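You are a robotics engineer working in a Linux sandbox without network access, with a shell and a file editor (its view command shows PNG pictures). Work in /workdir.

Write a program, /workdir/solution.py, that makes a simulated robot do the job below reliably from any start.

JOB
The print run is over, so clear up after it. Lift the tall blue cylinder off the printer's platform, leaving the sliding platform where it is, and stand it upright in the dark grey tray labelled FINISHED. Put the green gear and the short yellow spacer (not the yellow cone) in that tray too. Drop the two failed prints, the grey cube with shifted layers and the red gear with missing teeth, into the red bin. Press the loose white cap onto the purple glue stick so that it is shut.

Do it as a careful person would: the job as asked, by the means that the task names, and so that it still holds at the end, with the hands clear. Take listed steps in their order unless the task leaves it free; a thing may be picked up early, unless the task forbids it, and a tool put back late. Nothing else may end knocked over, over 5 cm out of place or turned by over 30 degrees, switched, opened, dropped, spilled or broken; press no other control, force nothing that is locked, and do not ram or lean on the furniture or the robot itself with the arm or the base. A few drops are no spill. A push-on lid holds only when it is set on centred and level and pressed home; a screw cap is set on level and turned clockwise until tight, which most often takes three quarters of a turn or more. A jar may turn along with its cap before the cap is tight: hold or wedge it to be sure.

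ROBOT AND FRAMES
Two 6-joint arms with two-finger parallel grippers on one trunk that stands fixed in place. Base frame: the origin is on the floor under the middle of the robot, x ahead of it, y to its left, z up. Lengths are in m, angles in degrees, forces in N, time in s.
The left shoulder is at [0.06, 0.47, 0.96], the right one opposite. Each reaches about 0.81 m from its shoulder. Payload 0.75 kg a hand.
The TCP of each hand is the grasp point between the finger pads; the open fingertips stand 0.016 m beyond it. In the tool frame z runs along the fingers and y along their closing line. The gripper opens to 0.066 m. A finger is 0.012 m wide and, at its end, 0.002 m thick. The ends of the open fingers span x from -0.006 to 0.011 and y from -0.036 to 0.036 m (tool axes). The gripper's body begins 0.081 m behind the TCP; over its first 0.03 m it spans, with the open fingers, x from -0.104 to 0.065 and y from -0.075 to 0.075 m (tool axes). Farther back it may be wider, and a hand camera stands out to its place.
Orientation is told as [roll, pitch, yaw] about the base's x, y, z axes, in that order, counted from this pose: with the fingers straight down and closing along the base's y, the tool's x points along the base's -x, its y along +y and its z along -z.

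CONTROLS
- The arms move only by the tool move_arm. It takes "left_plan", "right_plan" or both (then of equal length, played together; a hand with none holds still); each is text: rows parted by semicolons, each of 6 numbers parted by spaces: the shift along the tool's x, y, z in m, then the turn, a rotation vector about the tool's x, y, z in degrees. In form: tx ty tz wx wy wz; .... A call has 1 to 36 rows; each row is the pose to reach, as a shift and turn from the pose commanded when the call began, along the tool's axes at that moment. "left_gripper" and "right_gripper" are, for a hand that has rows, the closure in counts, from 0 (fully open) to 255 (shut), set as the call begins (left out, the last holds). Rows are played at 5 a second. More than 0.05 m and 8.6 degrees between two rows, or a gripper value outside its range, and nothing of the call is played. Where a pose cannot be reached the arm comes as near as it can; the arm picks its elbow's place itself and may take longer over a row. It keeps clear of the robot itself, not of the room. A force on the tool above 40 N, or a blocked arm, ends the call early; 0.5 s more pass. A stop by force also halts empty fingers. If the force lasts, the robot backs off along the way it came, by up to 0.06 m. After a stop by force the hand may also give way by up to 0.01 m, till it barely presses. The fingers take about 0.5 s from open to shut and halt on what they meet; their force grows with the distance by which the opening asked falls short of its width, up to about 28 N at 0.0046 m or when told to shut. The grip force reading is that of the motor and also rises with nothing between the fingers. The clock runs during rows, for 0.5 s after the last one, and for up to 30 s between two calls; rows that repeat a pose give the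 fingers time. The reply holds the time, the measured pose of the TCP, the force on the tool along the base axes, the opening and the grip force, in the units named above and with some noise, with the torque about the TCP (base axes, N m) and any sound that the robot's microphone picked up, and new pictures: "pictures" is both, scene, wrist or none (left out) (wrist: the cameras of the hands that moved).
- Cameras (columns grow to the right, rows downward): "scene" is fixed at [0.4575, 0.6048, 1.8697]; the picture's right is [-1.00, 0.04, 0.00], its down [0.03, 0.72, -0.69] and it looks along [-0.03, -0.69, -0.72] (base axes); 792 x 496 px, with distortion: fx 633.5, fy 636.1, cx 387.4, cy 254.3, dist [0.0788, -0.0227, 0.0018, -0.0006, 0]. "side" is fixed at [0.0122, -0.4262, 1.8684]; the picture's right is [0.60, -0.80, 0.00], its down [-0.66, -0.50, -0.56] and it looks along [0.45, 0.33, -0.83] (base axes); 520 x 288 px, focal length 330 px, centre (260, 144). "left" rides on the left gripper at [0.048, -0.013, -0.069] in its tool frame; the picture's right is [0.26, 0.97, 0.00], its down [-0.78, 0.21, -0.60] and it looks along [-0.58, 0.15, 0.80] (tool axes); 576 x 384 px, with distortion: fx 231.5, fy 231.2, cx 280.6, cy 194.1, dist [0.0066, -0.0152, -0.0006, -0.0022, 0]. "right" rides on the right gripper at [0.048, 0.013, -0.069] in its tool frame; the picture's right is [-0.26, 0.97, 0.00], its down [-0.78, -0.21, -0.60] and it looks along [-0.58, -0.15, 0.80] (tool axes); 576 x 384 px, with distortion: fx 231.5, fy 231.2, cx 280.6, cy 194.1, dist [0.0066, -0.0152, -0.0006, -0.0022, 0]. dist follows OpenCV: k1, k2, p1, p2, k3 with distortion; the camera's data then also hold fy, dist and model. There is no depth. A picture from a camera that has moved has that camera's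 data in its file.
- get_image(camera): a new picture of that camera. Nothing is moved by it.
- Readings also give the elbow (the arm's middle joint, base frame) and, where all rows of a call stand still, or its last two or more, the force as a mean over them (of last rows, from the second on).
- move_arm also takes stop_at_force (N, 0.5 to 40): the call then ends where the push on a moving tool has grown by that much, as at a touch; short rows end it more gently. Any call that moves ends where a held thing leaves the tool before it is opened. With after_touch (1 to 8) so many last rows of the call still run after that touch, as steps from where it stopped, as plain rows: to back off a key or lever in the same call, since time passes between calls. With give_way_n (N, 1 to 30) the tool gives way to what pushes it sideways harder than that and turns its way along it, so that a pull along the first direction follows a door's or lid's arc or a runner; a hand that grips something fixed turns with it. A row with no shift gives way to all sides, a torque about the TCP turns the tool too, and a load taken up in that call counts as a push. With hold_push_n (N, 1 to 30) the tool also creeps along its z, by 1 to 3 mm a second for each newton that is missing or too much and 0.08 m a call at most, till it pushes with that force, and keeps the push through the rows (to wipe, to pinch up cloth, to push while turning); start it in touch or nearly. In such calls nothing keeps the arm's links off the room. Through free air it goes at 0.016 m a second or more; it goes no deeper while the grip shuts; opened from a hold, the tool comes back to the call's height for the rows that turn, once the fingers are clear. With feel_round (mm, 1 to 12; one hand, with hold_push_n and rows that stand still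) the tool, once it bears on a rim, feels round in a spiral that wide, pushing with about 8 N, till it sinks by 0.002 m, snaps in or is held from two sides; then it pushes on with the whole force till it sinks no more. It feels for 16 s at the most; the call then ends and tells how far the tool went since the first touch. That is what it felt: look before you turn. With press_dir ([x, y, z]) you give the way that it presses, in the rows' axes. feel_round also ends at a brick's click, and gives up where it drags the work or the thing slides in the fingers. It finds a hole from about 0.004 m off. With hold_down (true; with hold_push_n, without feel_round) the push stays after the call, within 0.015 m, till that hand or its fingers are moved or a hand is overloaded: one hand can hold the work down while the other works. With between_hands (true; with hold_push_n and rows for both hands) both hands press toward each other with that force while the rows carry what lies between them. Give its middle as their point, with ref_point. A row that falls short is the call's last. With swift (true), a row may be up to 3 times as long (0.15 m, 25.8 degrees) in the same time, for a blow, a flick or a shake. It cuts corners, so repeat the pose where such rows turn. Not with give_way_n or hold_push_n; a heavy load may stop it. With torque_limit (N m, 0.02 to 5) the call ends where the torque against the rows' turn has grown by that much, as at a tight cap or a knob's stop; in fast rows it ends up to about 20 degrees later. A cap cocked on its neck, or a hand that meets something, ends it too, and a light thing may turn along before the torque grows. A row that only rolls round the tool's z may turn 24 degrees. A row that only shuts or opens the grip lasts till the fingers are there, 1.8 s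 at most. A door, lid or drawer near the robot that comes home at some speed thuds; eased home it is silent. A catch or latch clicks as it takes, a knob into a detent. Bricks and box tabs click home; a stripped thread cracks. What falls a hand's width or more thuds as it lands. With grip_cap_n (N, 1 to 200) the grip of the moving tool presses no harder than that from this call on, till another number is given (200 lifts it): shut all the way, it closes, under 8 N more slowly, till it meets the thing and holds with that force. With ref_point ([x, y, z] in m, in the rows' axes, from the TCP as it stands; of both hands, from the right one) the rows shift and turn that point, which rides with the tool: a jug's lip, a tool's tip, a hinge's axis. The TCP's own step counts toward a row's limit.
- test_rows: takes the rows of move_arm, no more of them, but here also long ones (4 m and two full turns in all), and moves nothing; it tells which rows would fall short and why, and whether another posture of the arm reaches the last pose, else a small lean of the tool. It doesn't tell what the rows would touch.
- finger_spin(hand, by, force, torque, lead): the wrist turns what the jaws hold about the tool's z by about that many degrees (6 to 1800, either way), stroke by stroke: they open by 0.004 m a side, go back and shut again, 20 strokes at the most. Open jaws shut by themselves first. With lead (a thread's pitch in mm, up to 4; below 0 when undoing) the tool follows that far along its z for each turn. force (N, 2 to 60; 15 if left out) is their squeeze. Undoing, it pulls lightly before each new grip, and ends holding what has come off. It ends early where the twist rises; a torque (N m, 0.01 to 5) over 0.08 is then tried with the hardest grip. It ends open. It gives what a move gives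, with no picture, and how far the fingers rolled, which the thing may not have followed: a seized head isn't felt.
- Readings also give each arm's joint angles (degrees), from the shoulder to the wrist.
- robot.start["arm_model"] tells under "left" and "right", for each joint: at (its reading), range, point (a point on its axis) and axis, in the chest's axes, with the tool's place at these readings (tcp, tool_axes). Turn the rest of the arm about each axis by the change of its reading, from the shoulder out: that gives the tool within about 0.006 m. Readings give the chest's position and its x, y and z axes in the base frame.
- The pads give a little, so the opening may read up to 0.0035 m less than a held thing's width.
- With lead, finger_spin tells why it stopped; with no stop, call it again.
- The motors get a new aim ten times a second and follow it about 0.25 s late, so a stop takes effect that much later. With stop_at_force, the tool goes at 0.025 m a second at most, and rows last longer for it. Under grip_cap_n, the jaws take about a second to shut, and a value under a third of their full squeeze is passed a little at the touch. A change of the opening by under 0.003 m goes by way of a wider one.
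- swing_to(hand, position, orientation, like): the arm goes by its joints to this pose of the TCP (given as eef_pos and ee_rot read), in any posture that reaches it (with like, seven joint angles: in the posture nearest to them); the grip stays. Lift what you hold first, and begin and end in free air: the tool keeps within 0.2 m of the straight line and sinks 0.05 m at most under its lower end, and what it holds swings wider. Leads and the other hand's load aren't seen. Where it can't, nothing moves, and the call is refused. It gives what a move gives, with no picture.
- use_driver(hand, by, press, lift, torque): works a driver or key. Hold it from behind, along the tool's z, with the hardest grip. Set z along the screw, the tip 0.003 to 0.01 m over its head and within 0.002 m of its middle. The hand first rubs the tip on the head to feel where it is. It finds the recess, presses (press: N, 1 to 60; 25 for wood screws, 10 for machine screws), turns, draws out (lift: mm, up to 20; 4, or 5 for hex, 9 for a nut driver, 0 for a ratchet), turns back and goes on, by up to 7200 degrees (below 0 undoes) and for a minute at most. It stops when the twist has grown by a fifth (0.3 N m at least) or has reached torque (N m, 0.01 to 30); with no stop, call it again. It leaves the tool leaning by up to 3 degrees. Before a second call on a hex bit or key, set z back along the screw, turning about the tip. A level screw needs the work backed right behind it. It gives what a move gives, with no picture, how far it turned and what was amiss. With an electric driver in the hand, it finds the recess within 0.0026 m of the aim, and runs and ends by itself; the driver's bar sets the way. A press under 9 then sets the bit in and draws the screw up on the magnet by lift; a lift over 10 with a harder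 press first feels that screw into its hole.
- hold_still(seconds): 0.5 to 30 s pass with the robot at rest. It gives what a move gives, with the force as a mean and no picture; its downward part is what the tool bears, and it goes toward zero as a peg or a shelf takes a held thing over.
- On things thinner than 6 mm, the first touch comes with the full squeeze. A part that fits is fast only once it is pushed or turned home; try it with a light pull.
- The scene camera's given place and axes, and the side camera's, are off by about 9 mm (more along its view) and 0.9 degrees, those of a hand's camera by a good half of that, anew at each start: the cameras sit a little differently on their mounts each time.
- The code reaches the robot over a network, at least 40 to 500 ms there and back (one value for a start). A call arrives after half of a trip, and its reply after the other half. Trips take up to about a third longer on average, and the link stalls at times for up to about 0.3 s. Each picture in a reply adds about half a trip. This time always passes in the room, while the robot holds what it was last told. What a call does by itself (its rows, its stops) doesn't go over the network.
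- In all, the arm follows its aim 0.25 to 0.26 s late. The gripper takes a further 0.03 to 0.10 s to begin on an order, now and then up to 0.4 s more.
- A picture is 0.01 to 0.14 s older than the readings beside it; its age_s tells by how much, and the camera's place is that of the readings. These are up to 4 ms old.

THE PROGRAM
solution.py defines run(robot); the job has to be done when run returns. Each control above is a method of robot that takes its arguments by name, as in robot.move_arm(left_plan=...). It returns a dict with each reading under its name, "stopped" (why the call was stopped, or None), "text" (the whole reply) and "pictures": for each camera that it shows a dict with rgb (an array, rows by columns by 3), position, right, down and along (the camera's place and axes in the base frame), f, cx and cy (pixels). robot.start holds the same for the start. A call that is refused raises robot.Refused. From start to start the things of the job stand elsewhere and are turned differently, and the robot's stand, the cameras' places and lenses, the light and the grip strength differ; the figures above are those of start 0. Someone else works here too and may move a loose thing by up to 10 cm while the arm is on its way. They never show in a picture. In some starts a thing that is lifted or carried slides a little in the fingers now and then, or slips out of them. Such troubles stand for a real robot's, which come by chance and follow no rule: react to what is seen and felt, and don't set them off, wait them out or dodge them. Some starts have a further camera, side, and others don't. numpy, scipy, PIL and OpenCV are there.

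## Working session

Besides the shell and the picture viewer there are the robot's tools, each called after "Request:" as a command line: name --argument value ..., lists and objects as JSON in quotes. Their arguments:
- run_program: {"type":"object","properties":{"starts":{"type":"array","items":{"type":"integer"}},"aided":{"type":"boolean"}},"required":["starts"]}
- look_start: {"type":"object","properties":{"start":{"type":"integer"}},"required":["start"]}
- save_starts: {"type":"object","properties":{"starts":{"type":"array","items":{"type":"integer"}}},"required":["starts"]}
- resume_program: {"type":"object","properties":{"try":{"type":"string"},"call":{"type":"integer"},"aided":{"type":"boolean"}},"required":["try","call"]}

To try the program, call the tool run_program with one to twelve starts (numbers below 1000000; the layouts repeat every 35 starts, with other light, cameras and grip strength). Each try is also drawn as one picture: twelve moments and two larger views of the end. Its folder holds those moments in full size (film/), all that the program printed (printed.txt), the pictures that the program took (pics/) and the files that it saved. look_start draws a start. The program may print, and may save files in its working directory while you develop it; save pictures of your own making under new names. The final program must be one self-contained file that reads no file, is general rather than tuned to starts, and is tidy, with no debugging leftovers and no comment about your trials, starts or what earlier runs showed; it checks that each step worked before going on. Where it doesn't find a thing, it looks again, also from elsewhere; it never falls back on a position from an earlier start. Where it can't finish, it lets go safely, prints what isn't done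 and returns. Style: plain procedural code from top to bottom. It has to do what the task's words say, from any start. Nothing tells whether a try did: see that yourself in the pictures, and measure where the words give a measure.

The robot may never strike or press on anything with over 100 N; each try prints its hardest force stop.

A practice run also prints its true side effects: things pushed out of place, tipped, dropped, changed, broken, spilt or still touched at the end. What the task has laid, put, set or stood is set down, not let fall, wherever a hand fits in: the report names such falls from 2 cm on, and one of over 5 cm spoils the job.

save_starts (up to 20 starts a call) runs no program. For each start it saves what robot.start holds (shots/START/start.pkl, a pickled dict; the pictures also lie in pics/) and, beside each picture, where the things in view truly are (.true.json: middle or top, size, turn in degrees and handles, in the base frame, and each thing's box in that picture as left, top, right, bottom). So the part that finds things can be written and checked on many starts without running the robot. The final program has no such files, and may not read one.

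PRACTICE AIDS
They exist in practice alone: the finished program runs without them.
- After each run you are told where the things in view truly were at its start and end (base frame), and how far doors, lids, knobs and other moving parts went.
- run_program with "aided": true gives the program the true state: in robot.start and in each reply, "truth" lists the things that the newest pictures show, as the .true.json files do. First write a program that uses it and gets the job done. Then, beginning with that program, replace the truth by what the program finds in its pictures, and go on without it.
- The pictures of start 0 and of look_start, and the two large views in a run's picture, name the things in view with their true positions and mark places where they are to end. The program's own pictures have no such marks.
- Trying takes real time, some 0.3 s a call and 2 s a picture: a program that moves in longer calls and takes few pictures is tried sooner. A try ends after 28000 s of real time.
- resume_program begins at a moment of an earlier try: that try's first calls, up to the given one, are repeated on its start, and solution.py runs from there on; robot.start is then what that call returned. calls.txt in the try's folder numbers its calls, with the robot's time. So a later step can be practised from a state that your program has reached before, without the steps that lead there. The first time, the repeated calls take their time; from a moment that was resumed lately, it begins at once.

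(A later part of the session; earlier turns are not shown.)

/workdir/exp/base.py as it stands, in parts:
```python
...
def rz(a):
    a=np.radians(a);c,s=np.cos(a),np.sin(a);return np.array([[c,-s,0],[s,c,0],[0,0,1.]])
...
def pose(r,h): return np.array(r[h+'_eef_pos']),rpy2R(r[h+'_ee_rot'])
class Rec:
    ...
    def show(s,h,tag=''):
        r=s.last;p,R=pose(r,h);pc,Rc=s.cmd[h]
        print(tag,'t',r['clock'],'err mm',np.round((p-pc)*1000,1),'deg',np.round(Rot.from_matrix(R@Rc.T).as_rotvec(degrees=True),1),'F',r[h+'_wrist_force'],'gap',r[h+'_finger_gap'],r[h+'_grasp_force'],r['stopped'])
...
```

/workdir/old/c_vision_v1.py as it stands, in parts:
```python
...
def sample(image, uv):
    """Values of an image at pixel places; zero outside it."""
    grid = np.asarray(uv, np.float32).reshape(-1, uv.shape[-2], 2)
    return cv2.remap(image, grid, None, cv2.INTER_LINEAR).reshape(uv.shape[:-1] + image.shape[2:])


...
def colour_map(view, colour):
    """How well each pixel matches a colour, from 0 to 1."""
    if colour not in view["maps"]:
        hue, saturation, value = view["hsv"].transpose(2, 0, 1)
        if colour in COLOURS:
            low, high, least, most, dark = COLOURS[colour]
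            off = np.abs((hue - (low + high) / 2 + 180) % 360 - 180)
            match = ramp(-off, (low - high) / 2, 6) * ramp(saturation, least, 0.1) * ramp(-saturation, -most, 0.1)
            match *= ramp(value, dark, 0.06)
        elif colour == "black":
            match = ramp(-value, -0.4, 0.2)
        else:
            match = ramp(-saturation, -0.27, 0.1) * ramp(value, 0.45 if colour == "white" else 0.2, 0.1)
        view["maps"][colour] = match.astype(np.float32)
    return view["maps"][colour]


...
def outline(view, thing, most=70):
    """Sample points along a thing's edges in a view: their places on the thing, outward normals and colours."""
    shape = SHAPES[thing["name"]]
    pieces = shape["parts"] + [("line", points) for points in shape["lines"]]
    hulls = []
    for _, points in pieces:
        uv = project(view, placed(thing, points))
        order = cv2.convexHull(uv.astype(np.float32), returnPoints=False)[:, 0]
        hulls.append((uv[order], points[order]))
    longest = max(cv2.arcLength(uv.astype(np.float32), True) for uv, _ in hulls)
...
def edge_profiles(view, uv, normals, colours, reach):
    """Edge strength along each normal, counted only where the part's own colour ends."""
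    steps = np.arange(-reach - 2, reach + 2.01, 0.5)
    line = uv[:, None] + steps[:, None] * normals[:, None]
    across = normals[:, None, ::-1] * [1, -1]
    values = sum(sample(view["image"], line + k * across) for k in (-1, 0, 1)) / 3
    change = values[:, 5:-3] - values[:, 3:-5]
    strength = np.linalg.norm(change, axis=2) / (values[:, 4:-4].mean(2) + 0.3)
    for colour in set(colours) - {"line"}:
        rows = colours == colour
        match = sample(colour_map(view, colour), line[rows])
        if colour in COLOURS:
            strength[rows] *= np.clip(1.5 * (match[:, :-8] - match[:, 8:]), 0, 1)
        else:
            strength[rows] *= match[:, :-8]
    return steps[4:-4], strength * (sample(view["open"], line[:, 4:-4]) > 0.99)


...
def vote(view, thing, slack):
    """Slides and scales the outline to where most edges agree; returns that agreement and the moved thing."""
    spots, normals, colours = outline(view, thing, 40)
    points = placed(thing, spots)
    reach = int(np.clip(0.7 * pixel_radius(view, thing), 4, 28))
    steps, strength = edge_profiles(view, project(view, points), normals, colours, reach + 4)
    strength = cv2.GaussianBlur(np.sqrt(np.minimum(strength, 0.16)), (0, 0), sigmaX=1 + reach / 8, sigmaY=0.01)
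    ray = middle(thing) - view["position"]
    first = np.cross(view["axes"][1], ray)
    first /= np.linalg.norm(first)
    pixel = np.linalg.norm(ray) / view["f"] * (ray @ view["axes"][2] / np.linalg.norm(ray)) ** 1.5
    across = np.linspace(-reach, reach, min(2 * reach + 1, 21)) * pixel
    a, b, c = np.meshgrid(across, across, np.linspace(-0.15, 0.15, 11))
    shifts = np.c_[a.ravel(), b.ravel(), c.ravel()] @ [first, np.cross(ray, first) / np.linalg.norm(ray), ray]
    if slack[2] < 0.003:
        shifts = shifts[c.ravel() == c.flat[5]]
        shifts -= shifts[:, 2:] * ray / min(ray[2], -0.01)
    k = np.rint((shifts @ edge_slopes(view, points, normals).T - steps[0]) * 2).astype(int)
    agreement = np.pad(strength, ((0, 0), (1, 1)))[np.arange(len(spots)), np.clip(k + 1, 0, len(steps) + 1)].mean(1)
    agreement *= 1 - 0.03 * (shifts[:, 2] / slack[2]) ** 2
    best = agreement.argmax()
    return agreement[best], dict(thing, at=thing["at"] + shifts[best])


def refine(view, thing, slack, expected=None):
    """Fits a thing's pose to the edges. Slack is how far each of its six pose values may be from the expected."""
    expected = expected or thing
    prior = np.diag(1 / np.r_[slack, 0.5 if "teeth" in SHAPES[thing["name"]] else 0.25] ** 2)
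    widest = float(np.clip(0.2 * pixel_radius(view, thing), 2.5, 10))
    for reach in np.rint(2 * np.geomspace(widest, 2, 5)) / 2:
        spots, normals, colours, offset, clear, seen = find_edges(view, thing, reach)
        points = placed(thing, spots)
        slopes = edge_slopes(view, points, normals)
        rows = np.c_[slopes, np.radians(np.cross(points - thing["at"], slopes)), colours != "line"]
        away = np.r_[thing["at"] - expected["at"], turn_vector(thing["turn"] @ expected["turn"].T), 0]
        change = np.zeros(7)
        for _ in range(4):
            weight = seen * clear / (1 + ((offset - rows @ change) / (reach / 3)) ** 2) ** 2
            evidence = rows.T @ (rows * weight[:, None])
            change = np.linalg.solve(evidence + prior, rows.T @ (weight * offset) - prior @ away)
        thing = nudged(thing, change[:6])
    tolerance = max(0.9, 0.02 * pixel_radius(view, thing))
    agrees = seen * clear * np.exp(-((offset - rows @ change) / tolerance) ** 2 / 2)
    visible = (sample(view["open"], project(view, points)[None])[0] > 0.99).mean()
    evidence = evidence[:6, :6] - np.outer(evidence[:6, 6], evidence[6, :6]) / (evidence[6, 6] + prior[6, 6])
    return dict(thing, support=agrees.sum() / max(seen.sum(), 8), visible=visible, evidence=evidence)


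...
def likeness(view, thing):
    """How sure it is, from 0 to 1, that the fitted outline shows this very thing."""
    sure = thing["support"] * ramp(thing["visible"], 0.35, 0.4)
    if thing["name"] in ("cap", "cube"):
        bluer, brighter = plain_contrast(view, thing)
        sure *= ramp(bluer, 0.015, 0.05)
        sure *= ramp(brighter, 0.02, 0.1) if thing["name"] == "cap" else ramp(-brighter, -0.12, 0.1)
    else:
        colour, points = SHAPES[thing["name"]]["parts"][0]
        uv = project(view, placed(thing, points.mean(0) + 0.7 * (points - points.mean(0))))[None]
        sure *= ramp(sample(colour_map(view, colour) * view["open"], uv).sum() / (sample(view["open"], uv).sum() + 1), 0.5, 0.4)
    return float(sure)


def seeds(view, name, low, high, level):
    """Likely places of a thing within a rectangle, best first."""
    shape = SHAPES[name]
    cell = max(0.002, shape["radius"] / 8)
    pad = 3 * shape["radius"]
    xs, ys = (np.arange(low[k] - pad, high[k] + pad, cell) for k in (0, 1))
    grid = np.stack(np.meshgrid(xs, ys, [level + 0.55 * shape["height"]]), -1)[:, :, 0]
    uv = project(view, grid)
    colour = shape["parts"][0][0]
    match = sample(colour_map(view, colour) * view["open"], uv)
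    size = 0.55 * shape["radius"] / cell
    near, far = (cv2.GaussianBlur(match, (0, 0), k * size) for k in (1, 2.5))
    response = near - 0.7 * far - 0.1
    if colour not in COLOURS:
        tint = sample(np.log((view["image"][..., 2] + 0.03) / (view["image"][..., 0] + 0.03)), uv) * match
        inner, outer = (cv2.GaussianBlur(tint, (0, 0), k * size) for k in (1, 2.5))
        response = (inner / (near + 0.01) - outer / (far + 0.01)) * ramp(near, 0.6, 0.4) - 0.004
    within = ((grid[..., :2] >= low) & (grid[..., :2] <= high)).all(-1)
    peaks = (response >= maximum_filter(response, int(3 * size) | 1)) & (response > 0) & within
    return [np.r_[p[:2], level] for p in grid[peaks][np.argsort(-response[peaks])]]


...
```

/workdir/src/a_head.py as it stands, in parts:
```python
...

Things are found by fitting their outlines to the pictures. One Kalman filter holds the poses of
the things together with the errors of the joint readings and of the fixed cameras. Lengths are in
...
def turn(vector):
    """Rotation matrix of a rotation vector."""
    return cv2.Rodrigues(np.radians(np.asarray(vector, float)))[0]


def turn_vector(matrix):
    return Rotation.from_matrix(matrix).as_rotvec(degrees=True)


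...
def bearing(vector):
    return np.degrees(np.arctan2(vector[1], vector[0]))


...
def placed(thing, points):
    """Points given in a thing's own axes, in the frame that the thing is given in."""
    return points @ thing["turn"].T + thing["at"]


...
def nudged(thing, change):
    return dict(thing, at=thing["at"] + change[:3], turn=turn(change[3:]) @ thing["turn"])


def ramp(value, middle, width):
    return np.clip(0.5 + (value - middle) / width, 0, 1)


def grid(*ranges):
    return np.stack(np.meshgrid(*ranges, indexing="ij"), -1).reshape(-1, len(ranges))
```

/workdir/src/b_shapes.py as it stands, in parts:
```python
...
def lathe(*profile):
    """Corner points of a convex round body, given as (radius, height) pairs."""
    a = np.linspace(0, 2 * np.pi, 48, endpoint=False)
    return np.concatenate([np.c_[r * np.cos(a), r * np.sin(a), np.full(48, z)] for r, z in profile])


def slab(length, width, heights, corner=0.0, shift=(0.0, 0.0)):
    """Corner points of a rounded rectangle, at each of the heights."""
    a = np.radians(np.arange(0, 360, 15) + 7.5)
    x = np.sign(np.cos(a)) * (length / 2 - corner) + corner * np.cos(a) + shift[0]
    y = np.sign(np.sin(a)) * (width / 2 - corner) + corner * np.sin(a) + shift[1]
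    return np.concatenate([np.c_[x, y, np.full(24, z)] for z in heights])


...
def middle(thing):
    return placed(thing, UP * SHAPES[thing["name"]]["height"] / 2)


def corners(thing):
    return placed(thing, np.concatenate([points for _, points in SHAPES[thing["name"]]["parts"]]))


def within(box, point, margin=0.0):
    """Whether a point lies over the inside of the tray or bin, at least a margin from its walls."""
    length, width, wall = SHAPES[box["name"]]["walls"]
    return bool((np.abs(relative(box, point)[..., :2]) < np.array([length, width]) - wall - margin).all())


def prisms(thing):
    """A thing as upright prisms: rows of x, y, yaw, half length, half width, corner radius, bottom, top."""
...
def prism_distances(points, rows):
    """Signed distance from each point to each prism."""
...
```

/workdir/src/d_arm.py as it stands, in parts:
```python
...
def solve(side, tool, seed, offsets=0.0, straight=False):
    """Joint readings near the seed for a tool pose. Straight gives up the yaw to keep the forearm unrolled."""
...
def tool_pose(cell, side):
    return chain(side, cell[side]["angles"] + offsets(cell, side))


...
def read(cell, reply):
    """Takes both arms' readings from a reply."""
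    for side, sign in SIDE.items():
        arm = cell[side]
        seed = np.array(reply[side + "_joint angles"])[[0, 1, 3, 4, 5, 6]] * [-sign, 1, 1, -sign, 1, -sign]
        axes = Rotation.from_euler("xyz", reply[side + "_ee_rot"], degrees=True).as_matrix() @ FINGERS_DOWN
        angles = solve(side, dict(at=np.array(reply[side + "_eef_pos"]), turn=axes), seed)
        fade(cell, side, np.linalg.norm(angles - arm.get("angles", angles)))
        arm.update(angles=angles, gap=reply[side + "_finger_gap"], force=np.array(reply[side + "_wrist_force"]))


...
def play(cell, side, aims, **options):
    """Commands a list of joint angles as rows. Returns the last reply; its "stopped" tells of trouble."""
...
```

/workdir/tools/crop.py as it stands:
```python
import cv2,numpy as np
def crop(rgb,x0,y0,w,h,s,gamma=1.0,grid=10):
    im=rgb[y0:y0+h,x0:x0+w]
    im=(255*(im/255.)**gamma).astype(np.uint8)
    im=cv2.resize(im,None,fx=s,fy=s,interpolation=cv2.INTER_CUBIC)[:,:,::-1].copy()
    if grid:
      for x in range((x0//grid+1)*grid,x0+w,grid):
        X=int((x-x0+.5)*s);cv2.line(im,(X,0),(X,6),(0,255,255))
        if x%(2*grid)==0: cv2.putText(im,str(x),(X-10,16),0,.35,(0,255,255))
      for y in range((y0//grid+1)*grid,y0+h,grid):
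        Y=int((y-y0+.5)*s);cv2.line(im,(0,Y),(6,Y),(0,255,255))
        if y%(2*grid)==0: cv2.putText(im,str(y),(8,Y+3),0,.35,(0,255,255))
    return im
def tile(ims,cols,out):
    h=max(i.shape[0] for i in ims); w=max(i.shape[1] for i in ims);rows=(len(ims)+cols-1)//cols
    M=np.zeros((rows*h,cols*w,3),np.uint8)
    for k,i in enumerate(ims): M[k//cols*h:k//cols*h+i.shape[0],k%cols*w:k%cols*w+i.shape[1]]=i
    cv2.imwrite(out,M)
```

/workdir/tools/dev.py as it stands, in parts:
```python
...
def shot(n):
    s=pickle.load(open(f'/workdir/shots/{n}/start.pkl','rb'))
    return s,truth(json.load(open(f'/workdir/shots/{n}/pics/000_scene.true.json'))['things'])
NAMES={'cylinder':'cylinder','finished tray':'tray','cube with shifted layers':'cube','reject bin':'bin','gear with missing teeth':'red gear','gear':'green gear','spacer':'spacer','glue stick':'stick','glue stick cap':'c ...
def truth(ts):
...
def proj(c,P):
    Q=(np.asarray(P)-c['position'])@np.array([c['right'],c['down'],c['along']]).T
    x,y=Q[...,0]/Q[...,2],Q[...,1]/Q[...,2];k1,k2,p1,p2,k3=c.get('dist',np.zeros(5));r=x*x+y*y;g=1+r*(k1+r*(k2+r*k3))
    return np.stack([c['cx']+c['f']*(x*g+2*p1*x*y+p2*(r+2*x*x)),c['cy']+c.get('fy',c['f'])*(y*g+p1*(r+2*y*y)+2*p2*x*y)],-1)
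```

```bash
cd /workdir; cat > src/c_vision.py <<'E'


# ---------------------------------------------------------------- fitting things to one picture

# Hue range, least saturation, most saturation and least brightness, with the table taken as white.
COLOURS = {
    "green": (95, 150, 0.16, 2.0, 0.08),
    "red": (-16, 11, 0.33, 2.0, 0.10),
    "yellow": (38, 68, 0.28, 2.0, 0.20),
    "purple": (248, 300, 0.28, 2.0, 0.10),
    "blue": (192, 217, 0.42, 2.0, 0.12),
    "slate": (195, 228, 0.14, 0.56, 0.12),
}


def lens(picture):
    return dict(f=picture["f"], fy=picture.get("fy", picture["f"]), cx=picture["cx"], cy=picture["cy"],
                dist=picture.get("dist", np.zeros(5)))


def project(view, points):
    """Pixel places of points."""
    q = (points - view["position"]) @ view["axes"].T
    depth = np.maximum(q[..., 2], 0.002)
    x, y = np.clip(q[..., 0] / depth, -9, 9), np.clip(q[..., 1] / depth, -9, 9)
    k1, k2, p1, p2, k3 = view["dist"]
    rr = np.minimum(x * x + y * y, 2.6)
    gain = 1 + rr * (k1 + rr * (k2 + rr * k3))
    u = x * gain + 2 * p1 * x * y + p2 * (rr + 2 * x * x)
    v = y * gain + 2 * p2 * x * y + p1 * (rr + 2 * y * y)
    return np.stack([view["cx"] + view["f"] * u, view["cy"] + view["fy"] * v], -1)


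def sample(image, uv):
    """Values of an image at pixel places; zero outside it."""
    places = np.asarray(uv, np.float32).reshape(-1, uv.shape[-2], 2)
    return cv2.remap(image, places, None, cv2.INTER_LINEAR).reshape(uv.shape[:-1] + image.shape[2:])


def masked(view, point_sets):
    """The view with the convex outline of each set of points, and a rim round it, left out."""
    still_open = view["open"].copy()
    for points in point_sets:
        if ((points - view["position"]) @ view["axes"][2]).max() > 0.01:
            hull = cv2.convexHull(np.rint(project(view, points)).astype(np.int32))
            cv2.fillConvexPoly(still_open, hull, 0)
            cv2.polylines(still_open, [hull], True, 0, 5)
    return dict(view, open=still_open)


def table_white(view, rgb, before):
    """The colour of the table top in a picture, or the colour from before if too little of it shows."""
    table = grid(np.arange(0.22, 0.7, 0.006), np.arange(-0.55, 0.6, 0.006), [TABLE])
    pixels = sample(rgb, project(view, table)[None])[0]
    pixels = pixels[(pixels.min(1) > 0.62 * pixels.max(1)) & (pixels.min(1) > 90) & (pixels[:, 0] > pixels[:, 2])]
    if len(pixels) < 200:
        return before
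    pixels = pixels[pixels.sum(1) >= np.percentile(pixels.sum(1), 25)]
    unclipped = pixels[pixels.max(1) < 245]
    tint = np.median(unclipped if len(unclipped) > 50 else pixels, axis=0)
    return tint * np.median(pixels[:, 1]) / tint[1]


def colour_map(view, colour):
    """How well each pixel matches a colour, from 0 to 1."""
    if colour not in view["maps"]:
        hue, saturation, value = view["hsv"].transpose(2, 0, 1)
        if colour in COLOURS:
            low, high, least, most, dark = COLOURS[colour]
            off = np.abs((hue - (low + high) / 2 + 180) % 360 - 180)
            match = ramp(-off, (low - high) / 2, 6) * ramp(saturation, least, 0.1) * ramp(-saturation, -most, 0.1)
            match *= ramp(value, dark, 0.06)
        elif colour == "black":
            match = ramp(-value, -0.4, 0.2)
        else:
            match = ramp(-saturation, -0.27, 0.1) * ramp(value, 0.45 if colour == "white" else 0.2, 0.1)
        view["maps"][colour] = match.astype(np.float32)
    return view["maps"][colour]


def inside(hull, uv):
    """Which pixel places lie inside a convex outline."""
    along = np.roll(hull, -1, 0) - hull
    outward = along[:, ::-1] * [1, -1]
    return (uv @ outward.T <= (hull * outward).sum(1)).all(-1)


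def outline(view, thing, most=70):
    """Sample points along a thing's edges in a view: their places on the thing, outward normals and colours."""
    shape = SHAPES[thing["name"]]
    pieces = shape["parts"] + [("line", points) for points in shape["lines"]]
    hulls = []
    for _, points in pieces:
        uv = project(view, placed(thing, points))
        order = cv2.convexHull(uv.astype(np.float32), returnPoints=False)[:, 0]
        hulls.append((uv[order], points[order]))
    longest = max(cv2.arcLength(uv.astype(np.float32), True) for uv, _ in hulls)
    spots, normals, colours = [], [], []
    for index, (uv, points) in enumerate(hulls):
        along = np.roll(uv, -1, 0) - uv
        lengths = np.linalg.norm(along, axis=1) + 1e-9
        ends = np.cumsum(lengths)
        stations = np.arange(0, ends[-1], max(longest / most, 1.5))
        k = np.searchsorted(ends, stations)
        share = (1 - (ends[k] - stations) / lengths[k])[:, None]
        here = uv[k] + share * along[k]
        normal = along[k, ::-1] * [1, -1] / lengths[k, None]
        covered = np.zeros(len(k), bool)
        for other in range(len(shape["parts"])):
            if other != index:
                covered |= inside(hulls[other][0], here + normal)
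        keep = ~covered
        if pieces[index][0] == "line":
            ray = view["position"] - placed(thing, points.mean(0))
            keep = covered & (ray @ thing["turn"][:, 2] > 0.1 * np.linalg.norm(ray))
        spots.append((points[k] + share * (np.roll(points, -1, 0)[k] - points[k]))[keep])
        normals.append(normal[keep])
        colours += [pieces[index][0]] * keep.sum()
    return np.concatenate(spots), np.concatenate(normals), np.array(colours)


def showing(view, thing):
    """The share of a thing that lies in the open part of a view."""
    points = corners(thing)
    ahead = (points - view["position"]) @ view["axes"][2] > 0.015
    if ahead.mean() < 0.9:
        return 0.0
    return float((sample(view["open"], project(view, placed(thing, outline(view, thing, 30)[0]))[None]) > 0.99).mean())


def edge_profiles(view, uv, normals, colours, reach):
    """Edge strength along each normal, counted only where the part's own colour ends."""
    steps = np.arange(-reach - 2, reach + 2.01, 0.5)
    path = uv[:, None] + steps[:, None] * normals[:, None]
    across = normals[:, None, ::-1] * [1, -1]
    values = sum(sample(view["image"], path + k * across) for k in (-1, 0, 1)) / 3
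    change = values[:, 5:-3] - values[:, 3:-5]
    strength = np.linalg.norm(change, axis=2) / (values[:, 4:-4].mean(2) + 0.3)
    for colour in set(colours) - {"line"}:
        rows = colours == colour
        match = sample(colour_map(view, colour), path[rows])
        if colour in COLOURS:
            strength[rows] *= np.clip(1.5 * (match[:, :-8] - match[:, 8:]), 0, 1)
        else:
            strength[rows] *= match[:, :-8]
    return steps[4:-4], strength * (sample(view["open"], path[:, 4:-4]) > 0.99)


def find_edges(view, thing, reach):
    """For each outline point: how far out the picture's edge lies, how clear it is and whether it counts."""
    spots, normals, colours = outline(view, thing)
    uv = project(view, placed(thing, spots))
    steps, strength = edge_profiles(view, uv, normals, colours, reach)
    peaks = (strength[:, 1:-1] >= strength[:, :-2]) & (strength[:, 1:-1] > strength[:, 2:])
    merit = peaks * np.sqrt(strength[:, 1:-1]) * np.exp(-(steps[1:-1] / reach) ** 2)
    rows, k = np.arange(len(uv)), merit.argmax(1) + 1
    before, peak, after = strength[rows, k - 1], strength[rows, k], strength[rows, k + 1]
    offset = steps[k] + 0.25 * np.clip((before - after) / np.minimum(before - 2 * peak + after, -1e-9), -1, 1)
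    clear = (merit.max(1) > 0) * ramp(peak, 0.025, 0.03)
    counts = sample(view["open"], uv[None])[0] > 0.99
    teeth = SHAPES[thing["name"]].get("teeth")
    if teeth:
        rim = colours != "line"
        reached = np.where(clear[rim] > 0.5, offset[rim], -99)
        tips = maximum_filter1d(reached, 2 * int(round(rim.sum() / teeth / 2)) + 1, mode="wrap")
        counts[rim] &= reached >= tips - 0.4
    return spots, normals, colours, offset, clear, counts


def edge_slopes(view, points, normals):
    """Pixels that each edge point moves along its normal for a metre along each axis."""
    moved = project(view, points + 1e-4 * np.eye(3)[:, None]) - project(view, points)
    return (moved * normals).sum(2).T / 1e-4


def pixel_radius(view, thing):
    return SHAPES[thing["name"]]["radius"] * view["f"] / max((middle(thing) - view["position"]) @ view["axes"][2], 0.03)


def vote(view, thing, slack):
    """Slides and scales the outline to where most edges agree; returns that agreement and the moved thing."""
    spots, normals, colours = outline(view, thing, 40)
    points = placed(thing, spots)
    ray = middle(thing) - view["position"]
    pixel = np.linalg.norm(ray) / view["f"] * max(ray @ view["axes"][2] / np.linalg.norm(ray), 0.1) ** 1.5
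    reach = int(np.clip(min(0.7 * pixel_radius(view, thing), 2 * max(slack[:3]) / pixel), 4, 28))
    steps, strength = edge_profiles(view, project(view, points), normals, colours, reach + 4)
    strength = cv2.GaussianBlur(np.sqrt(np.minimum(strength, 0.16)), (0, 0), sigmaX=1 + reach / 8, sigmaY=0.01)
    first = np.cross(view["axes"][1], ray)
    first /= np.linalg.norm(first)
    across = np.linspace(-reach, reach, min(2 * reach + 1, 21)) * pixel
    on_level = slack[2] < 0.002
    shifts = grid(across, across, [0] if on_level else np.linspace(-0.15, 0.15, 11))
    shifts = shifts @ [first, np.cross(ray, first) / np.linalg.norm(ray), ray]
    if on_level:
        shifts -= shifts[:, 2:] * ray / min(ray[2], -0.01)
    k = np.rint((shifts @ edge_slopes(view, points, normals).T - steps[0]) * 2).astype(int)
    agreement = np.pad(strength, ((0, 0), (1, 1)))[np.arange(len(spots)), np.clip(k + 1, 0, len(steps) + 1)].mean(1)
    agreement = (agreement + 1e-6) / (1 + 0.03 * ((shifts / slack[:3]) ** 2).sum(1))
    best = agreement.argmax()
    return agreement[best], dict(thing, at=thing["at"] + shifts[best])


def refine(view, thing, slack, expected):
    """Fits a thing's pose to the edges. Slack is how far each of its six pose values may be from the expected.

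    The fit also tells what the edges alone say: "free" is the change they ask for, "doubt" its covariance.
    """
    prior = np.diag(1 / np.r_[slack, 0.5 if "teeth" in SHAPES[thing["name"]] else 0.25] ** 2)
    widest = float(np.clip(0.2 * pixel_radius(view, thing), 2.5, 10))
    for reach in np.rint(2 * np.geomspace(widest, 2, 5)) / 2:
        spots, normals, colours, offset, clear, counts = find_edges(view, thing, reach)
        points = placed(thing, spots)
        slopes = edge_slopes(view, points, normals)
        rows = np.c_[slopes, np.radians(np.cross(points - thing["at"], slopes)), colours != "line"]
        away = np.r_[thing["at"] - expected["at"], turn_vector(thing["turn"] @ expected["turn"].T), 0]
        change = np.zeros(7)
        for _ in range(4):
            weight = counts * clear / (1 + ((offset - rows @ change) / (reach / 3)) ** 2) ** 2
            evidence = rows.T @ (rows * weight[:, None])
            change = np.linalg.solve(evidence + prior, rows.T @ (weight * offset) - prior @ away)
        thing = nudged(thing, change[:6])
    misses = offset - rows @ change
    agrees = counts * clear * np.exp(-(misses / max(0.9, 0.02 * pixel_radius(view, thing))) ** 2 / 2)
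    doubt = np.linalg.inv(evidence + np.diag(np.r_[[25] * 3, [0.001] * 3, prior[6, 6]]))
    free = doubt @ (rows.T @ (weight * misses) - np.r_[np.zeros(6), prior[6, 6] * change[6]])
    return dict(thing, support=agrees.sum() / max(counts.sum(), 8), free=free[:6], doubt=doubt[:6, :6])


def plain_likeness(view, thing):
    """Whether a colourless thing lies on bare table, bluer than it and brighter (cap) or darker (cube)."""
    shape = SHAPES[thing["name"]]
    centre = project(view, middle(thing))
    rim = project(view, placed(thing, outline(view, thing, 40)[0]))
    top = project(view, placed(thing, lathe((0.55 * shape["radius"], shape["height"]))))
    shades = []
    for uv, colour in ((top, "grey"), (np.concatenate([centre + k * (rim - centre) for k in (1.5, 2)]), "white")):
        uv = uv[sample(view["open"], uv[None])[0] > 0.99]
        plain = sample(colour_map(view, colour), uv[None])[0] > 0.5 if len(uv) else np.zeros(1, bool)
        if plain.mean() < 0.3:
            return 0.0
        shades.append(np.log(np.median(sample(view["image"], uv[None])[0][plain], axis=0)))
    (red, green, blue), around = shades[0] - shades[1], shades[1]
    lighter = ramp(green, 0.02, 0.1) if thing["name"] == "cap" else ramp(-green, -0.12, 0.1)
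    return lighter * ramp(blue - red, 0.015, 0.05) * ramp(around[0] - around[2], -0.07, 0.05)


def likeness(view, thing):
    """How sure it is, from 0 to 1, that the fitted outline shows this very thing."""
    sure = thing["support"] * ramp(showing(view, thing), 0.35, 0.3)
    colour, points = SHAPES[thing["name"]]["parts"][0]
    if sure == 0 or colour not in COLOURS:
        return float(sure and sure * plain_likeness(view, thing))
    uv = project(view, placed(thing, points.mean(0) + 0.7 * (points - points.mean(0))))[None]
    filled = sample(colour_map(view, colour) * view["open"], uv).sum() / (sample(view["open"], uv).sum() + 1)
    return float(sure * ramp(filled, 0.5, 0.4))


def seeds(view, name, low, high, level):
    """Likely places of a thing within a rectangle, best first."""
    shape = SHAPES[name]
    step, pad = max(0.002, shape["radius"] / 8), 3 * shape["radius"]
    xs, ys = (np.arange(low[k] - pad, high[k] + pad, step) for k in (0, 1))
    points = grid(xs, ys, [level + 0.55 * shape["height"]]).reshape(len(xs), len(ys), 3)
    uv = project(view, points)
    colour = shape["parts"][0][0]
    match = sample(colour_map(view, colour) * view["open"], uv)
    size = 0.55 * shape["radius"] / step
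    near, far = (cv2.GaussianBlur(match, (0, 0), k * size) for k in (1, 2.5))
    response = near - 0.7 * far - 0.1
    if colour not in COLOURS:
        tint = sample(np.log((view["image"][..., 2] + 0.03) / (view["image"][..., 0] + 0.03)), uv) * match
        inner, outer = (cv2.GaussianBlur(tint, (0, 0), k * size) for k in (1, 2.5))
        response = (inner / (near + 0.01) - outer / (far + 0.01)) * ramp(near, 0.6, 0.4) - 0.004
    wanted = ((points[..., :2] >= low) & (points[..., :2] <= high)).all(-1)
    wanted &= (points - view["position"]) @ view["axes"][2] > 0.04
    peaks = (response >= maximum_filter(response, int(3 * size) | 1)) & (response > 0) & wanted
    return [np.r_[point[:2], level] for point in points[peaks][np.argsort(-response[peaks])]]


def fit_from(view, start, slack, yaws=(0,)):
    """The best fit that begins at a rough pose, trying the given turns about the upright."""
    tries = sorted((vote(view, dict(start, turn=rz(yaw) @ start["turn"]), slack) for yaw in yaws), key=lambda t: -t[0])
    fits = []
    for _, thing in tries[:3]:
        fit = refine(view, vote(view, thing, slack)[1], slack, dict(thing, at=start["at"]))
        fits.append(dict(fit, sure=likeness(view, fit)))
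    return max(fits, key=lambda fit: fit["sure"])
E
cat > src/e_world.py <<'E'


# ---------------------------------------------------------------- keeping track of the room

# Where each arm, fixed camera and thing has its values in the filter. An arm has six steady errors of
# its readings and six passing ones, which fade as it moves on; the others have a shift and a turn.
SLOTS = {"left": slice(0, 12), "right": slice(12, 24)}
SLOTS.update({name: slice(24 + 6 * k, 30 + 6 * k) for k, name in enumerate(["scene", "side", *SHAPES])})
STEADY = np.array([1.5, 1.0, 1.5, 3.0, 2.2, 1.5])
PASSING = np.array([0.15, 0.15, 0.2, 0.3, 0.25, 0.2])
WORK_AREA = np.array([[0.2, -0.68], [0.74, 0.56]])
PRINTER_AREA = np.array([[0.5, -0.55], [0.88, 0.1]])


def fade(cell, side, travel):
    keep, slot, spread = np.exp(-travel / 30), slice(SLOTS[side].start + 6, SLOTS[side].stop), cell["spread"]
    cell["errors"][slot] *= keep
    spread[slot] *= keep
    spread[:, slot] *= keep
    spread[slot, slot] += (1 - keep ** 2) * np.diag(PASSING ** 2)


def finger_corners(gap):
    """For each finger, in the tool frame: a point up its outer edge, its two tip corners, a point up its inner edge."""
    half = np.array([[0.0143, 0.0138, -0.0135], [0.0083, 0.0007, 0.0165], [-0.0018, 0.0004, 0.0158], [-0.0119, 0.003, -0.0142]])
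    return np.array([(half + [0, gap / 2, 0]) * [1, sign, 1] for sign in (1, -1)])


def find_mount(picture, side, gap):
    """Where a hand's camera truly sits in the tool frame, from the outline of the dark fingers."""
    s = SIDE[side]
    axes = np.array([[0.256 * s, 0.9667, 0], [-0.7757, 0.2054 * s, -0.5967], [-0.5769, 0.1528 * s, 0.8024]])
    position = np.array([0.0478, -0.01265 * s, -0.069])
    grey = cv2.GaussianBlur(picture["rgb"].astype(np.float32).mean(2), (0, 0), 0.7)
    ends = finger_corners(gap)
    along = np.repeat(np.diff(ends, axis=1).reshape(6, 3), 8, axis=0)
    points = np.repeat(ends[:, :3].reshape(6, 3), 8, axis=0) + np.tile(np.linspace(0.15, 0.85, 8), 6)[:, None] * along

    def camera(error):
        return dict(lens(picture), position=position + error[:3], axes=axes @ turn(error[3:]).T)

    def rise(uv, normal, width):
        return sample(grey, uv + width * normal) - sample(grey, uv - width * normal)

    error = np.zeros(6)
    tangents = project(camera(error), points + 1e-3 * along) - project(camera(error), points)
    normals = tangents[:, ::-1] * [1, -1] * np.repeat([-1, 1], 24)[:, None] / np.linalg.norm(tangents, axis=1)[:, None]
    shifts = grid(*[np.arange(-0.015, 0.0151, 0.001)] * 3)
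    uv = project(camera(error), points - shifts[:, None])
    dark = sample(grey, uv - 2.5 * normals)
    error[:3] = shifts[np.clip(rise(uv, normals, 2.5) / (dark + 20), -1, 1).sum(1).argmax()]
    prior = np.diag(1 / np.array([0.005] * 3 + [0.35] * 3) ** 2)
    for reach in (5, 4, 3, 2, 2):
        uv, steps = project(camera(error), points), np.arange(-reach, reach + 0.01, 0.1)
        slope = rise(uv[:, None] + steps[:, None] * normals[:, None], normals[:, None], 0.8)
        offset = steps[slope.argmax(1)]
        weight = 4 * (slope.max(1) > 10) * (np.abs(offset) < reach - 0.05) / (1 + (3 * offset / reach) ** 2)
        rows = np.array([((project(camera(error + nudge), points) - uv) * normals).sum(1) / nudge.sum()
                         for nudge in np.diag([1e-5] * 3 + [1e-2] * 3)]).T
        error += np.linalg.solve(rows.T @ (rows * weight[:, None]) + prior, rows.T @ (weight * offset) - prior @ error)
    return camera(error)


def aimed(cell, view):
    """The view with its camera where the filter now puts it, and how the filter's errors move that camera."""
    camera, slopes = view["camera"], np.zeros((6, len(cell["errors"])))
    if camera in SIDE:
        tool, mount = tool_pose(cell, camera), cell[camera]["mount"]
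        slopes[:, SLOTS[camera]] = np.tile(tool["slopes"], 2)
        position, axes, pivot = placed(tool, mount["position"]), mount["axes"] @ tool["turn"].T, tool["at"]
    else:
        error, given = cell["errors"][SLOTS[camera]], view["given"]
        slopes[:, SLOTS[camera]] = np.eye(6)
        position = pivot = given["position"] + error[:3]
        axes = np.array([given["right"], given["down"], given["along"]]) @ turn(error[3:]).T
    return dict(view, position=position, axes=axes, pivot=pivot, slopes=slopes)


def make_view(cell, camera, picture):
    """A picture with its camera, white-balanced on the table top, with the hand's own fingers left out."""
    rgb = picture["rgb"].astype(np.float32)
    view = aimed(cell, dict(lens(picture), camera=camera, given=picture, maps={}))
    view["open"] = np.pad(np.ones(np.subtract(rgb.shape[:2], 4), np.float32), 2)
    if camera in SIDE:
        ends = finger_corners(cell[camera]["gap"])
        fingers = [np.r_[f[1:3], f[1] + 1.9 * (f[0] - f[1]), f[2] + 2.2 * (f[3] - f[2]), [[-0.02, 0.1 * sign, -0.05]]]
                   if False else np.vstack([f[1:3], f[1] + 1.9 * (f[0] - f[1]), f[2] + 2.2 * (f[3] - f[2]), [-0.02, 0.1 * sign, -0.05]])
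                   for f, sign in zip(ends, (1, -1))]
        view = masked(view, [placed(tool_pose(cell, camera), finger) for finger in fingers])
    white = table_white(view, rgb, cell["white"].get(camera, np.float32([200, 183, 163])))
    cell["white"][camera] = white
    view["image"] = cv2.GaussianBlur(rgb / white, (0, 0), 0.7)
    view["hsv"] = cv2.cvtColor(view["image"], cv2.COLOR_RGB2HSV)
    return view


def sight_slopes(view, thing):
    """How the filter's errors change where a view shows a thing."""
    carry = np.eye(6)
    carry[:3, 3:] = np.radians(np.cross(np.eye(3), thing["at"] - view["pivot"]).T)
    slopes = -carry @ view["slopes"]
    slopes[:, SLOTS[thing["name"]]] += np.eye(6)
    return slopes


def absorb(cell, view, fit):
    """Updates the filter with a fit, unless the two disagree."""
    thing, ray = cell["things"][fit["name"]], middle(fit) - view["position"]
    big = "walls" in SHAPES[fit["name"]]
    floor = np.diag([(0.002 if big else 0.0004) ** 2 + 0.003 ** 2 * ray @ ray] * 3 + [1 if big else 6] * 3)
    floor[:3, :3] += 0.015 ** 2 * np.outer(ray, ray)
    slopes = sight_slopes(view, fit)
    miss = np.r_[fit["at"] - thing["at"], turn_vector(fit["turn"] @ thing["turn"].T)] + fit["free"]
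    weights = np.linalg.inv(slopes @ cell["spread"] @ slopes.T + fit["doubt"] + floor)
    if miss @ weights @ miss > 22:
        return False
    gain = cell["spread"] @ slopes.T @ weights
    change = gain @ miss
    cell["errors"] += change
    spread = cell["spread"] - gain @ slopes @ cell["spread"]
    cell["spread"] = (spread + spread.T) / 2
    for name, other in cell["things"].items():
        cell["things"][name] = nudged(other, change[SLOTS[name]])
    thing = cell["things"][fit["name"]]
    thing["trust"] = max(thing["trust"], fit["sure"] * min(1, pixel_radius(view, fit) / 20))
    return True


def resting_level(cell, name, at):
    """Height of what lies under a place: the table, the floor of the tray or bin, or the printer's platform."""
    if "walls" not in SHAPES[name]:
        if any(box in cell["things"] and within(cell["things"][box], at) for box in ("tray", "bin")):
            return TABLE + 0.004
    return PLATFORM if name == "cylinder" and at[2] > TABLE + 0.06 else TABLE


def believe(cell, thing, doubt=0.1):
    """Starts to track a thing anew, standing upright at about this pose."""
    name, slot = thing["name"], SLOTS[thing["name"]]
    at = np.r_[thing["at"][:2], resting_level(cell, name, thing["at"])]
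    cell["things"][name] = dict(name=name, at=at, turn=rz(bearing(thing["turn"][:, 0])), trust=0.0)
    cell["spread"][slot] = cell["spread"][:, slot] = 0
    cell["spread"][slot, slot] = np.diag(np.array([doubt, doubt, 0.0005 if at[2] == TABLE else 0.001, 0.3, 0.3, 30]) ** 2)


def adopt(cell, view, fit):
    """Takes a fit as a thing's new place, unless its height, size or lean rule that out."""
    before = dict(cell["things"]), cell["spread"].copy()
    believe(cell, fit)
    if absorb(cell, view, fit):
        return True
    cell["things"], cell["spread"] = before
    return False


def prism_corners(row):
    x, y, yaw, length, width, corner, low, high = row
    return placed(dict(at=np.array([x, y, 0]), turn=rz(yaw)), slab(2 * length, 2 * width, [low, high], corner))


def unhidden(cell, view, thing):
    """The view without the well-known things that may stand in front of this one."""
    screens, centre = [], middle(thing)
    for name, other in cell["things"].items():
        if name != thing["name"] and other["trust"] > 0.3:
            rows = prisms(other)
            now, nearer = prism_distances([centre, centre + 0.01 * (view["position"] - centre)], rows)
            big = "walls" in SHAPES[thing["name"]] and "walls" not in SHAPES[name]
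            screens += [prism_corners(row) for row, hides in zip(rows, nearer < now) if hides or big]
    return masked(view, screens)


def slack_in(cell, view, thing):
    """How far a fit may stray from the place and lean expected in this view."""
    if view["camera"] not in SIDE:
        return np.array([0.05, 0.05, 0.001, 0.3, 0.3, 10])
    slopes = sight_slopes(view, thing)
    slopes[:, SLOTS[thing["name"]]] = 0
    spread = np.sqrt(np.diag(slopes @ cell["spread"] @ slopes.T))
    return np.r_[0.05, 0.05, 0.003 + spread[2], 1 + spread[3:5], 10]


def candidates(cell, view, name, area, level, most=5):
    """Fits of a thing at its likeliest places in a rectangle, best first."""
    others = [other for other in cell["things"].values() if other["name"] != name]
    plain = SHAPES[name]["parts"][0][0] not in COLOURS
    bare = masked(view, [corners(other) for other in others if other["name"] == "bin" or
                         (plain and other["name"] in ("tray", "stick", "cylinder"))])
    fits = []
    for at in seeds(bare, name, *area, level)[:most]:
        start = dict(name=name, at=at, turn=np.eye(3))
        if showing(view, start) > 0.2:
            yaws = SHAPES[name].get("yaws", [0])
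            fits.append(fit_from(unhidden(cell, view, start), start, slack_in(cell, view, start), yaws))
    return sorted(fits, key=lambda fit: -fit["sure"])


def track(cell, view, name, wanted=False):
    """Looks for one thing in a view, first where it is thought to be. True if the view shows it."""
    thing = cell["things"].get(name)
    area, level = (PRINTER_AREA, PLATFORM) if name == "cylinder" else (WORK_AREA, TABLE)
    if thing:
        clear = unhidden(cell, view, thing)
        in_sight = showing(clear, thing) > 0.3 and pixel_radius(view, thing) > 5
        if in_sight:
            yaws = (0, 90, 180, 270) if name == "cube" and thing["trust"] < 0.7 else (0,)
            fit = fit_from(clear, thing, slack_in(cell, view, thing), yaws)
            if fit["sure"] > 0.45 and absorb(cell, view, fit) or fit["sure"] > 0.6 and adopt(cell, view, fit):
                return True
        if not (wanted or in_sight or thing["trust"] < 0.3):
            return False
        if thing["trust"] > 0.3:
            area, level = np.clip(thing["at"][:2] + [[-0.15], [0.15]], [0.15, -0.75], [0.9, 0.65]), thing["at"][2]
    for fit in candidates(cell, view, name, area, level):
        near = thing and np.linalg.norm(fit["at"] - thing["at"]) < 0.15
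        better = fit["sure"] * min(1, pixel_radius(view, fit) / 20) > (thing["trust"] if thing else 0)
        if fit["sure"] > 0.45 and near and absorb(cell, view, fit):
            return True
        if fit["sure"] > (0.6 if thing else 0.4) and (near or better) and adopt(cell, view, fit):
            return True
    return False


def held_pose(cell, side):
    """The pose in the room of what a hand holds."""
    tool, load = tool_pose(cell, side), cell[side]["load"]
    return dict(load, at=placed(tool, load["at"]), turn=tool["turn"] @ load["turn"])


def measure_load(cell, side, view):
    """Fits what the hand holds, in the tool frame, since it may have slid in the fingers."""
    load = cell[side]["load"]
    view = dict(view, position=cell[side]["mount"]["position"], axes=cell[side]["mount"]["axes"])
    slack = np.array([0.005, 0.001, 0.005, 2, 8, 2])
    fit = refine(view, vote(view, load, slack)[1], slack, load)
    if fit["support"] > 0.5:
        cell[side]["load"] = dict(name=load["name"], at=fit["at"], turn=fit["turn"])
    return fit["support"] > 0.5


def observe(cell, camera, picture, wanted=None):
    """Brings the filter up to date with one picture. Returns the names of the things that it shows."""
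    view, shown = make_view(cell, camera, picture), set()
    held = [cell[side]["load"]["name"] for side in SIDE if cell[side]["load"]]
    if camera in SIDE and cell[camera]["load"]:
        if measure_load(cell, camera, view):
            shown.add(cell[camera]["load"]["name"])
        view = masked(view, [corners(held_pose(cell, camera))])
    for name in SHAPES:
        if name not in held + cell["binned"] and track(cell, aimed(cell, view), name, name == wanted):
            shown.add(name)
    return shown


def look(cell, side, wanted=None):
    """Takes a picture with a hand's camera from where it is."""
    reply = play(cell, side, [cell[side]["aim"]], pictures="wrist")
    picture = reply["pictures"].get(side) or cell["robot"].get_image(camera=side)["pictures"][side]
    return observe(cell, side, picture, wanted)


def set_up(robot):
    """The state of the whole job, with what the first pictures show."""
    start = robot.start
    size = max(slot.stop for slot in SLOTS.values())
    cell = dict(robot=robot, things={}, binned=[], white={}, errors=np.zeros(size), spread=np.zeros((size, size)),
                fixed=[camera for camera in ("scene", "side") if camera in start["pictures"]])
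    for side in SIDE:
        cell["spread"][SLOTS[side], SLOTS[side]] = np.diag(np.r_[STEADY, PASSING] ** 2)
        cell[side] = dict(load=None, ways=np.zeros(6, int), learnt=np.zeros((2, 6)),
                          mount=find_mount(start["pictures"][side], side, start[side + "_finger_gap"]))
    read(cell, start)
    for camera in cell["fixed"]:
        along = np.r_[start["pictures"][camera]["along"], 0, 0, 0]
        cell["spread"][SLOTS[camera], SLOTS[camera]] = np.diag([0.012 ** 2] * 3 + [1.2] * 3) + 0.02 ** 2 * np.outer(along, along)
        observe(cell, camera, start["pictures"][camera])
    return cell
E
python3 - <<'E'
s=open('/workdir/src/e_world.py').read()
a=s.index("        fingers = [np.r_[f[1:3]");b=s.index("        view = masked(view, [placed(tool_pose")
s=s[:a]+"""        fingers = [np.vstack([f[1:3], f[1] + 1.9 * (f[0] - f[1]), f[2] + 2.2 * (f[3] - f[2]), [-0.02, 0.1 * sign, -0.05]])
                   for f, sign in zip(ends, (1, -1))]
"""+s[b:]
open('/workdir/src/e_world.py','w').write(s)
E
cat > tools/lib.py <<'E'
import sys,glob,types,time
sys.path[:0]=['/workdir/tools']
from dev import shot,truth,pickle,json
from crop import crop,tile
exec(compile(''.join(open(f).read() for f in sorted(glob.glob('/workdir/src/*.py'))),'/workdir/build.py','exec'))
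open('/workdir/build.py','w').write(''.join(open(f).read() for f in sorted(glob.glob('/workdir/src/*.py'))))
np.set_printoptions(suppress=True,linewidth=200,precision=3)
def draw(v,ths,s=1,col=(255,255,0)):
    im=cv2.resize((np.clip(v['image']*.75,0,1)*255).astype(np.uint8)[:,:,::-1],None,fx=s,fy=s,interpolation=cv2.INTER_CUBIC if s>=1 else cv2.INTER_AREA)
    im=(im*(.6+.4*cv2.resize(v['open'],None,fx=s,fy=s))[...,None]).astype(np.uint8)
    for t in ths:
        if (t['at']-v['position'])@v['axes'][2]<.02: continue
        sp,n,c=outline(v,t)
        for a in project(v,placed(t,sp)): cv2.circle(im,tuple((((a+.5)*s-.5)*16).round().astype(int)),10,col,-1,cv2.LINE_AA,4)
    return im
E
cat > tools/tsetup.py <<'E'
from lib import *
FE=pickle.load(open('/workdir/view/fing3.pkl','rb'))[1]
t0=time.time()
for n in range(int(sys.argv[1]),int(sys.argv[2])):
    s,T=shot(n)
    if len(sys.argv)>3: del s['pictures']['side']
    cell=set_up(types.SimpleNamespace(start=s))
    m=[np.linalg.norm(cell[h]['mount']['position']-np.array([.0478,-.01265*SIDE[h],-.0697])-FE[str(n)+h][:3])*1000 for h in SIDE]
    e={k:(np.linalg.norm(cell['things'][k]['at'][:2]-T[k][:2]) if k in cell['things'] else 9) for k in SHAPES}
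    print(n,'mount %.1f %.1f'%tuple(m),'med %.3f'%np.median(list(e.values())),{k:(round(float(x),2),(cell['things'][k]['at'][:2]-T['bin'][:2]).round(2).tolist() if x<9 else '') for k,x in e.items() if x>.04})
print(time.time()-t0)
E
python3 tools/tsetup.py 0 35
```

```text
0 mount 0.5 0.6 med 0.002 {}
1 mount 0.6 0.6 med 0.007 {}
2 mount 0.4 2.1 med 0.009 {}
3 mount 0.5 0.7 med 0.010 {}
4 mount 0.6 0.5 med 0.007 {'cap': (0.37, [0.08, 0.39])}
5 mount 0.6 0.7 med 0.022 {}
6 mount 0.5 0.6 med 0.012 {}
7 mount 0.5 0.7 med 0.006 {'cube': (0.5, [0.23, 0.28])}
8 mount 0.4 0.5 med 0.014 {}
9 mount 0.7 0.6 med 0.005 {}
10 mount 0.4 0.6 med 0.006 {}
11 mount 0.6 0.6 med 0.028 {'cube': (0.3, [-0.12, 0.13])}
12 mount 0.3 0.6 med 0.007 {}
13 mount 0.4 0.6 med 0.003 {}
14 mount 0.5 0.5 med 0.009 {'cube': (0.5, [-0.24, 0.35]), 'cap': (0.37, [0.08, 0.39])}
15 mount 0.2 0.4 med 0.012 {}
16 mount 0.5 0.7 med 0.007 {'cap': (0.36, [0.08, 0.38])}
17 mount 0.5 0.4 med 0.008 {}
18 mount 0.3 0.6 med 0.012 {}
19 mount 0.5 0.5 med 0.012 {}
20 mount 0.5 0.5 med 0.009 {}
21 mount 0.6 0.4 med 0.011 {}
22 mount 0.5 0.5 med 0.010 {}
23 mount 7.7 0.6 med 0.012 {}
24 mount 0.5 0.6 med 0.012 {}
25 mount 0.5 0.6 med 0.016 {'cap': (0.39, [0.11, 0.41])}
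26 mount 0.6 0.6 med 0.006 {}
27 mount 0.4 0.8 med 0.014 {'cube': (0.55, [0.09, 0.4]), 'cap': (0.39, [0.1, 0.42])}
28 mount 0.6 0.7 med 0.003 {}
29 mount 0.5 0.5 med 0.013 {}
30 mount 8.8 0.6 med 0.012 {'cap': (0.37, [0.09, 0.4])}
31 mount 0.5 0.5 med 0.012 {}
32 mount 0.6 0.7 med 0.010 {}
33 mount 0.5 0.5 med 0.012 {}
34 mount 0.5 0.6 med 0.013 {}
41.479618310928345
```

```bash
cd /workdir; cat > /tmp/a.py <<'E'
import sys;sys.path[:0]=['/workdir/tools']
from lib import *
ims=[]
for n,h in ((23,'left'),(30,'left'),(2,'right')):
    s,T=shot(n);p=s['pictures'][h];m=find_mount(p,h,s[h+'_finger_gap'])
    im=cv2.resize((255*(p['rgb']/255)**.6).astype(np.uint8)[:,:,::-1],None,fx=1,fy=1).copy()
    for f in finger_corners(.066): cv2.polylines(im,[project(m,f).round().astype(np.int32)],False,(0,0,255))
    ims.append(im[60:320,90:490])
for n,k in ((4,'cap'),(7,'cube'),(14,'cube')):
    s,T=shot(n);cell=set_up(types.SimpleNamespace(start=s))
    for c in ('scene','side'):
        v=make_view(cell,c,s['pictures'][c]);u=project(v,cell['things'][k]['at']).astype(int);x0,y0=np.clip(u-[50,32],0,np.array(v['open'].shape[::-1])-[100,65])
        print(n,k,c,[(f['at'][:2].round(2),round(f['sure'],2)) for f in candidates(cell,v,k,WORK_AREA,TABLE)],T[k][:2])
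        ims.append(draw(v,[cell['things'][k]],4)[y0*4:y0*4+260,x0*4:x0*4+400])
tile(ims,3,'view/a.png')
E
python3 /tmp/a.py
```

```text
4 cap scene [(array([0.56, 0.55]), 0.83), (array([ 0.54, -0.14]), 0.56), (array([0.68, 0.51]), 0.36), (array([0.31, 0.12]), 0.0), (array([0.59, 0.44]), 0.0)] [0.34 0.26]
4 cap side [(array([0.35, 0.25]), 0.08), (array([0.29, 0.09]), 0.0), (array([0.6 , 0.56]), 0.0), (array([0.56, 0.55]), 0.0), (array([ 0.64, -0.27]), 0.0)] [0.34 0.26]
7 cube scene [(array([0.42, 0.04]), 0.55), (array([0.57, 0.55]), 0.0), (array([0.35, 0.27]), 0.0), (array([ 0.5 , -0.49]), 0.0), (array([ 0.29, -0.36]), 0.0)] [0.422 0.037]
7 cube side [(array([0.71, 0.44]), 0.62), (array([0.56, 0.49]), 0.15), (array([0.32, 0.25]), 0.14), (array([0.44, 0.05]), 0.0), (array([0.55, 0.04]), 0.0)] [0.422 0.037]
14 cube scene [(array([0.29, 0.44]), 0.61), (array([0.23, 0.44]), 0.47), (array([0.25, 0.45]), 0.46), (array([0.61, 0.37]), 0.0), (array([0.62, 0.4 ]), 0.0)] [ 0.395 -0.132]
14 cube side [(array([0.29, 0.36]), 0.66), (array([ 0.66, -0.6 ]), 0.53), (array([ 0.26, -0.6 ]), 0.2), (array([ 0.6 , -0.44]), 0.07), (array([0.2, 0.1]), 0.0)] [ 0.395 -0.132]
```

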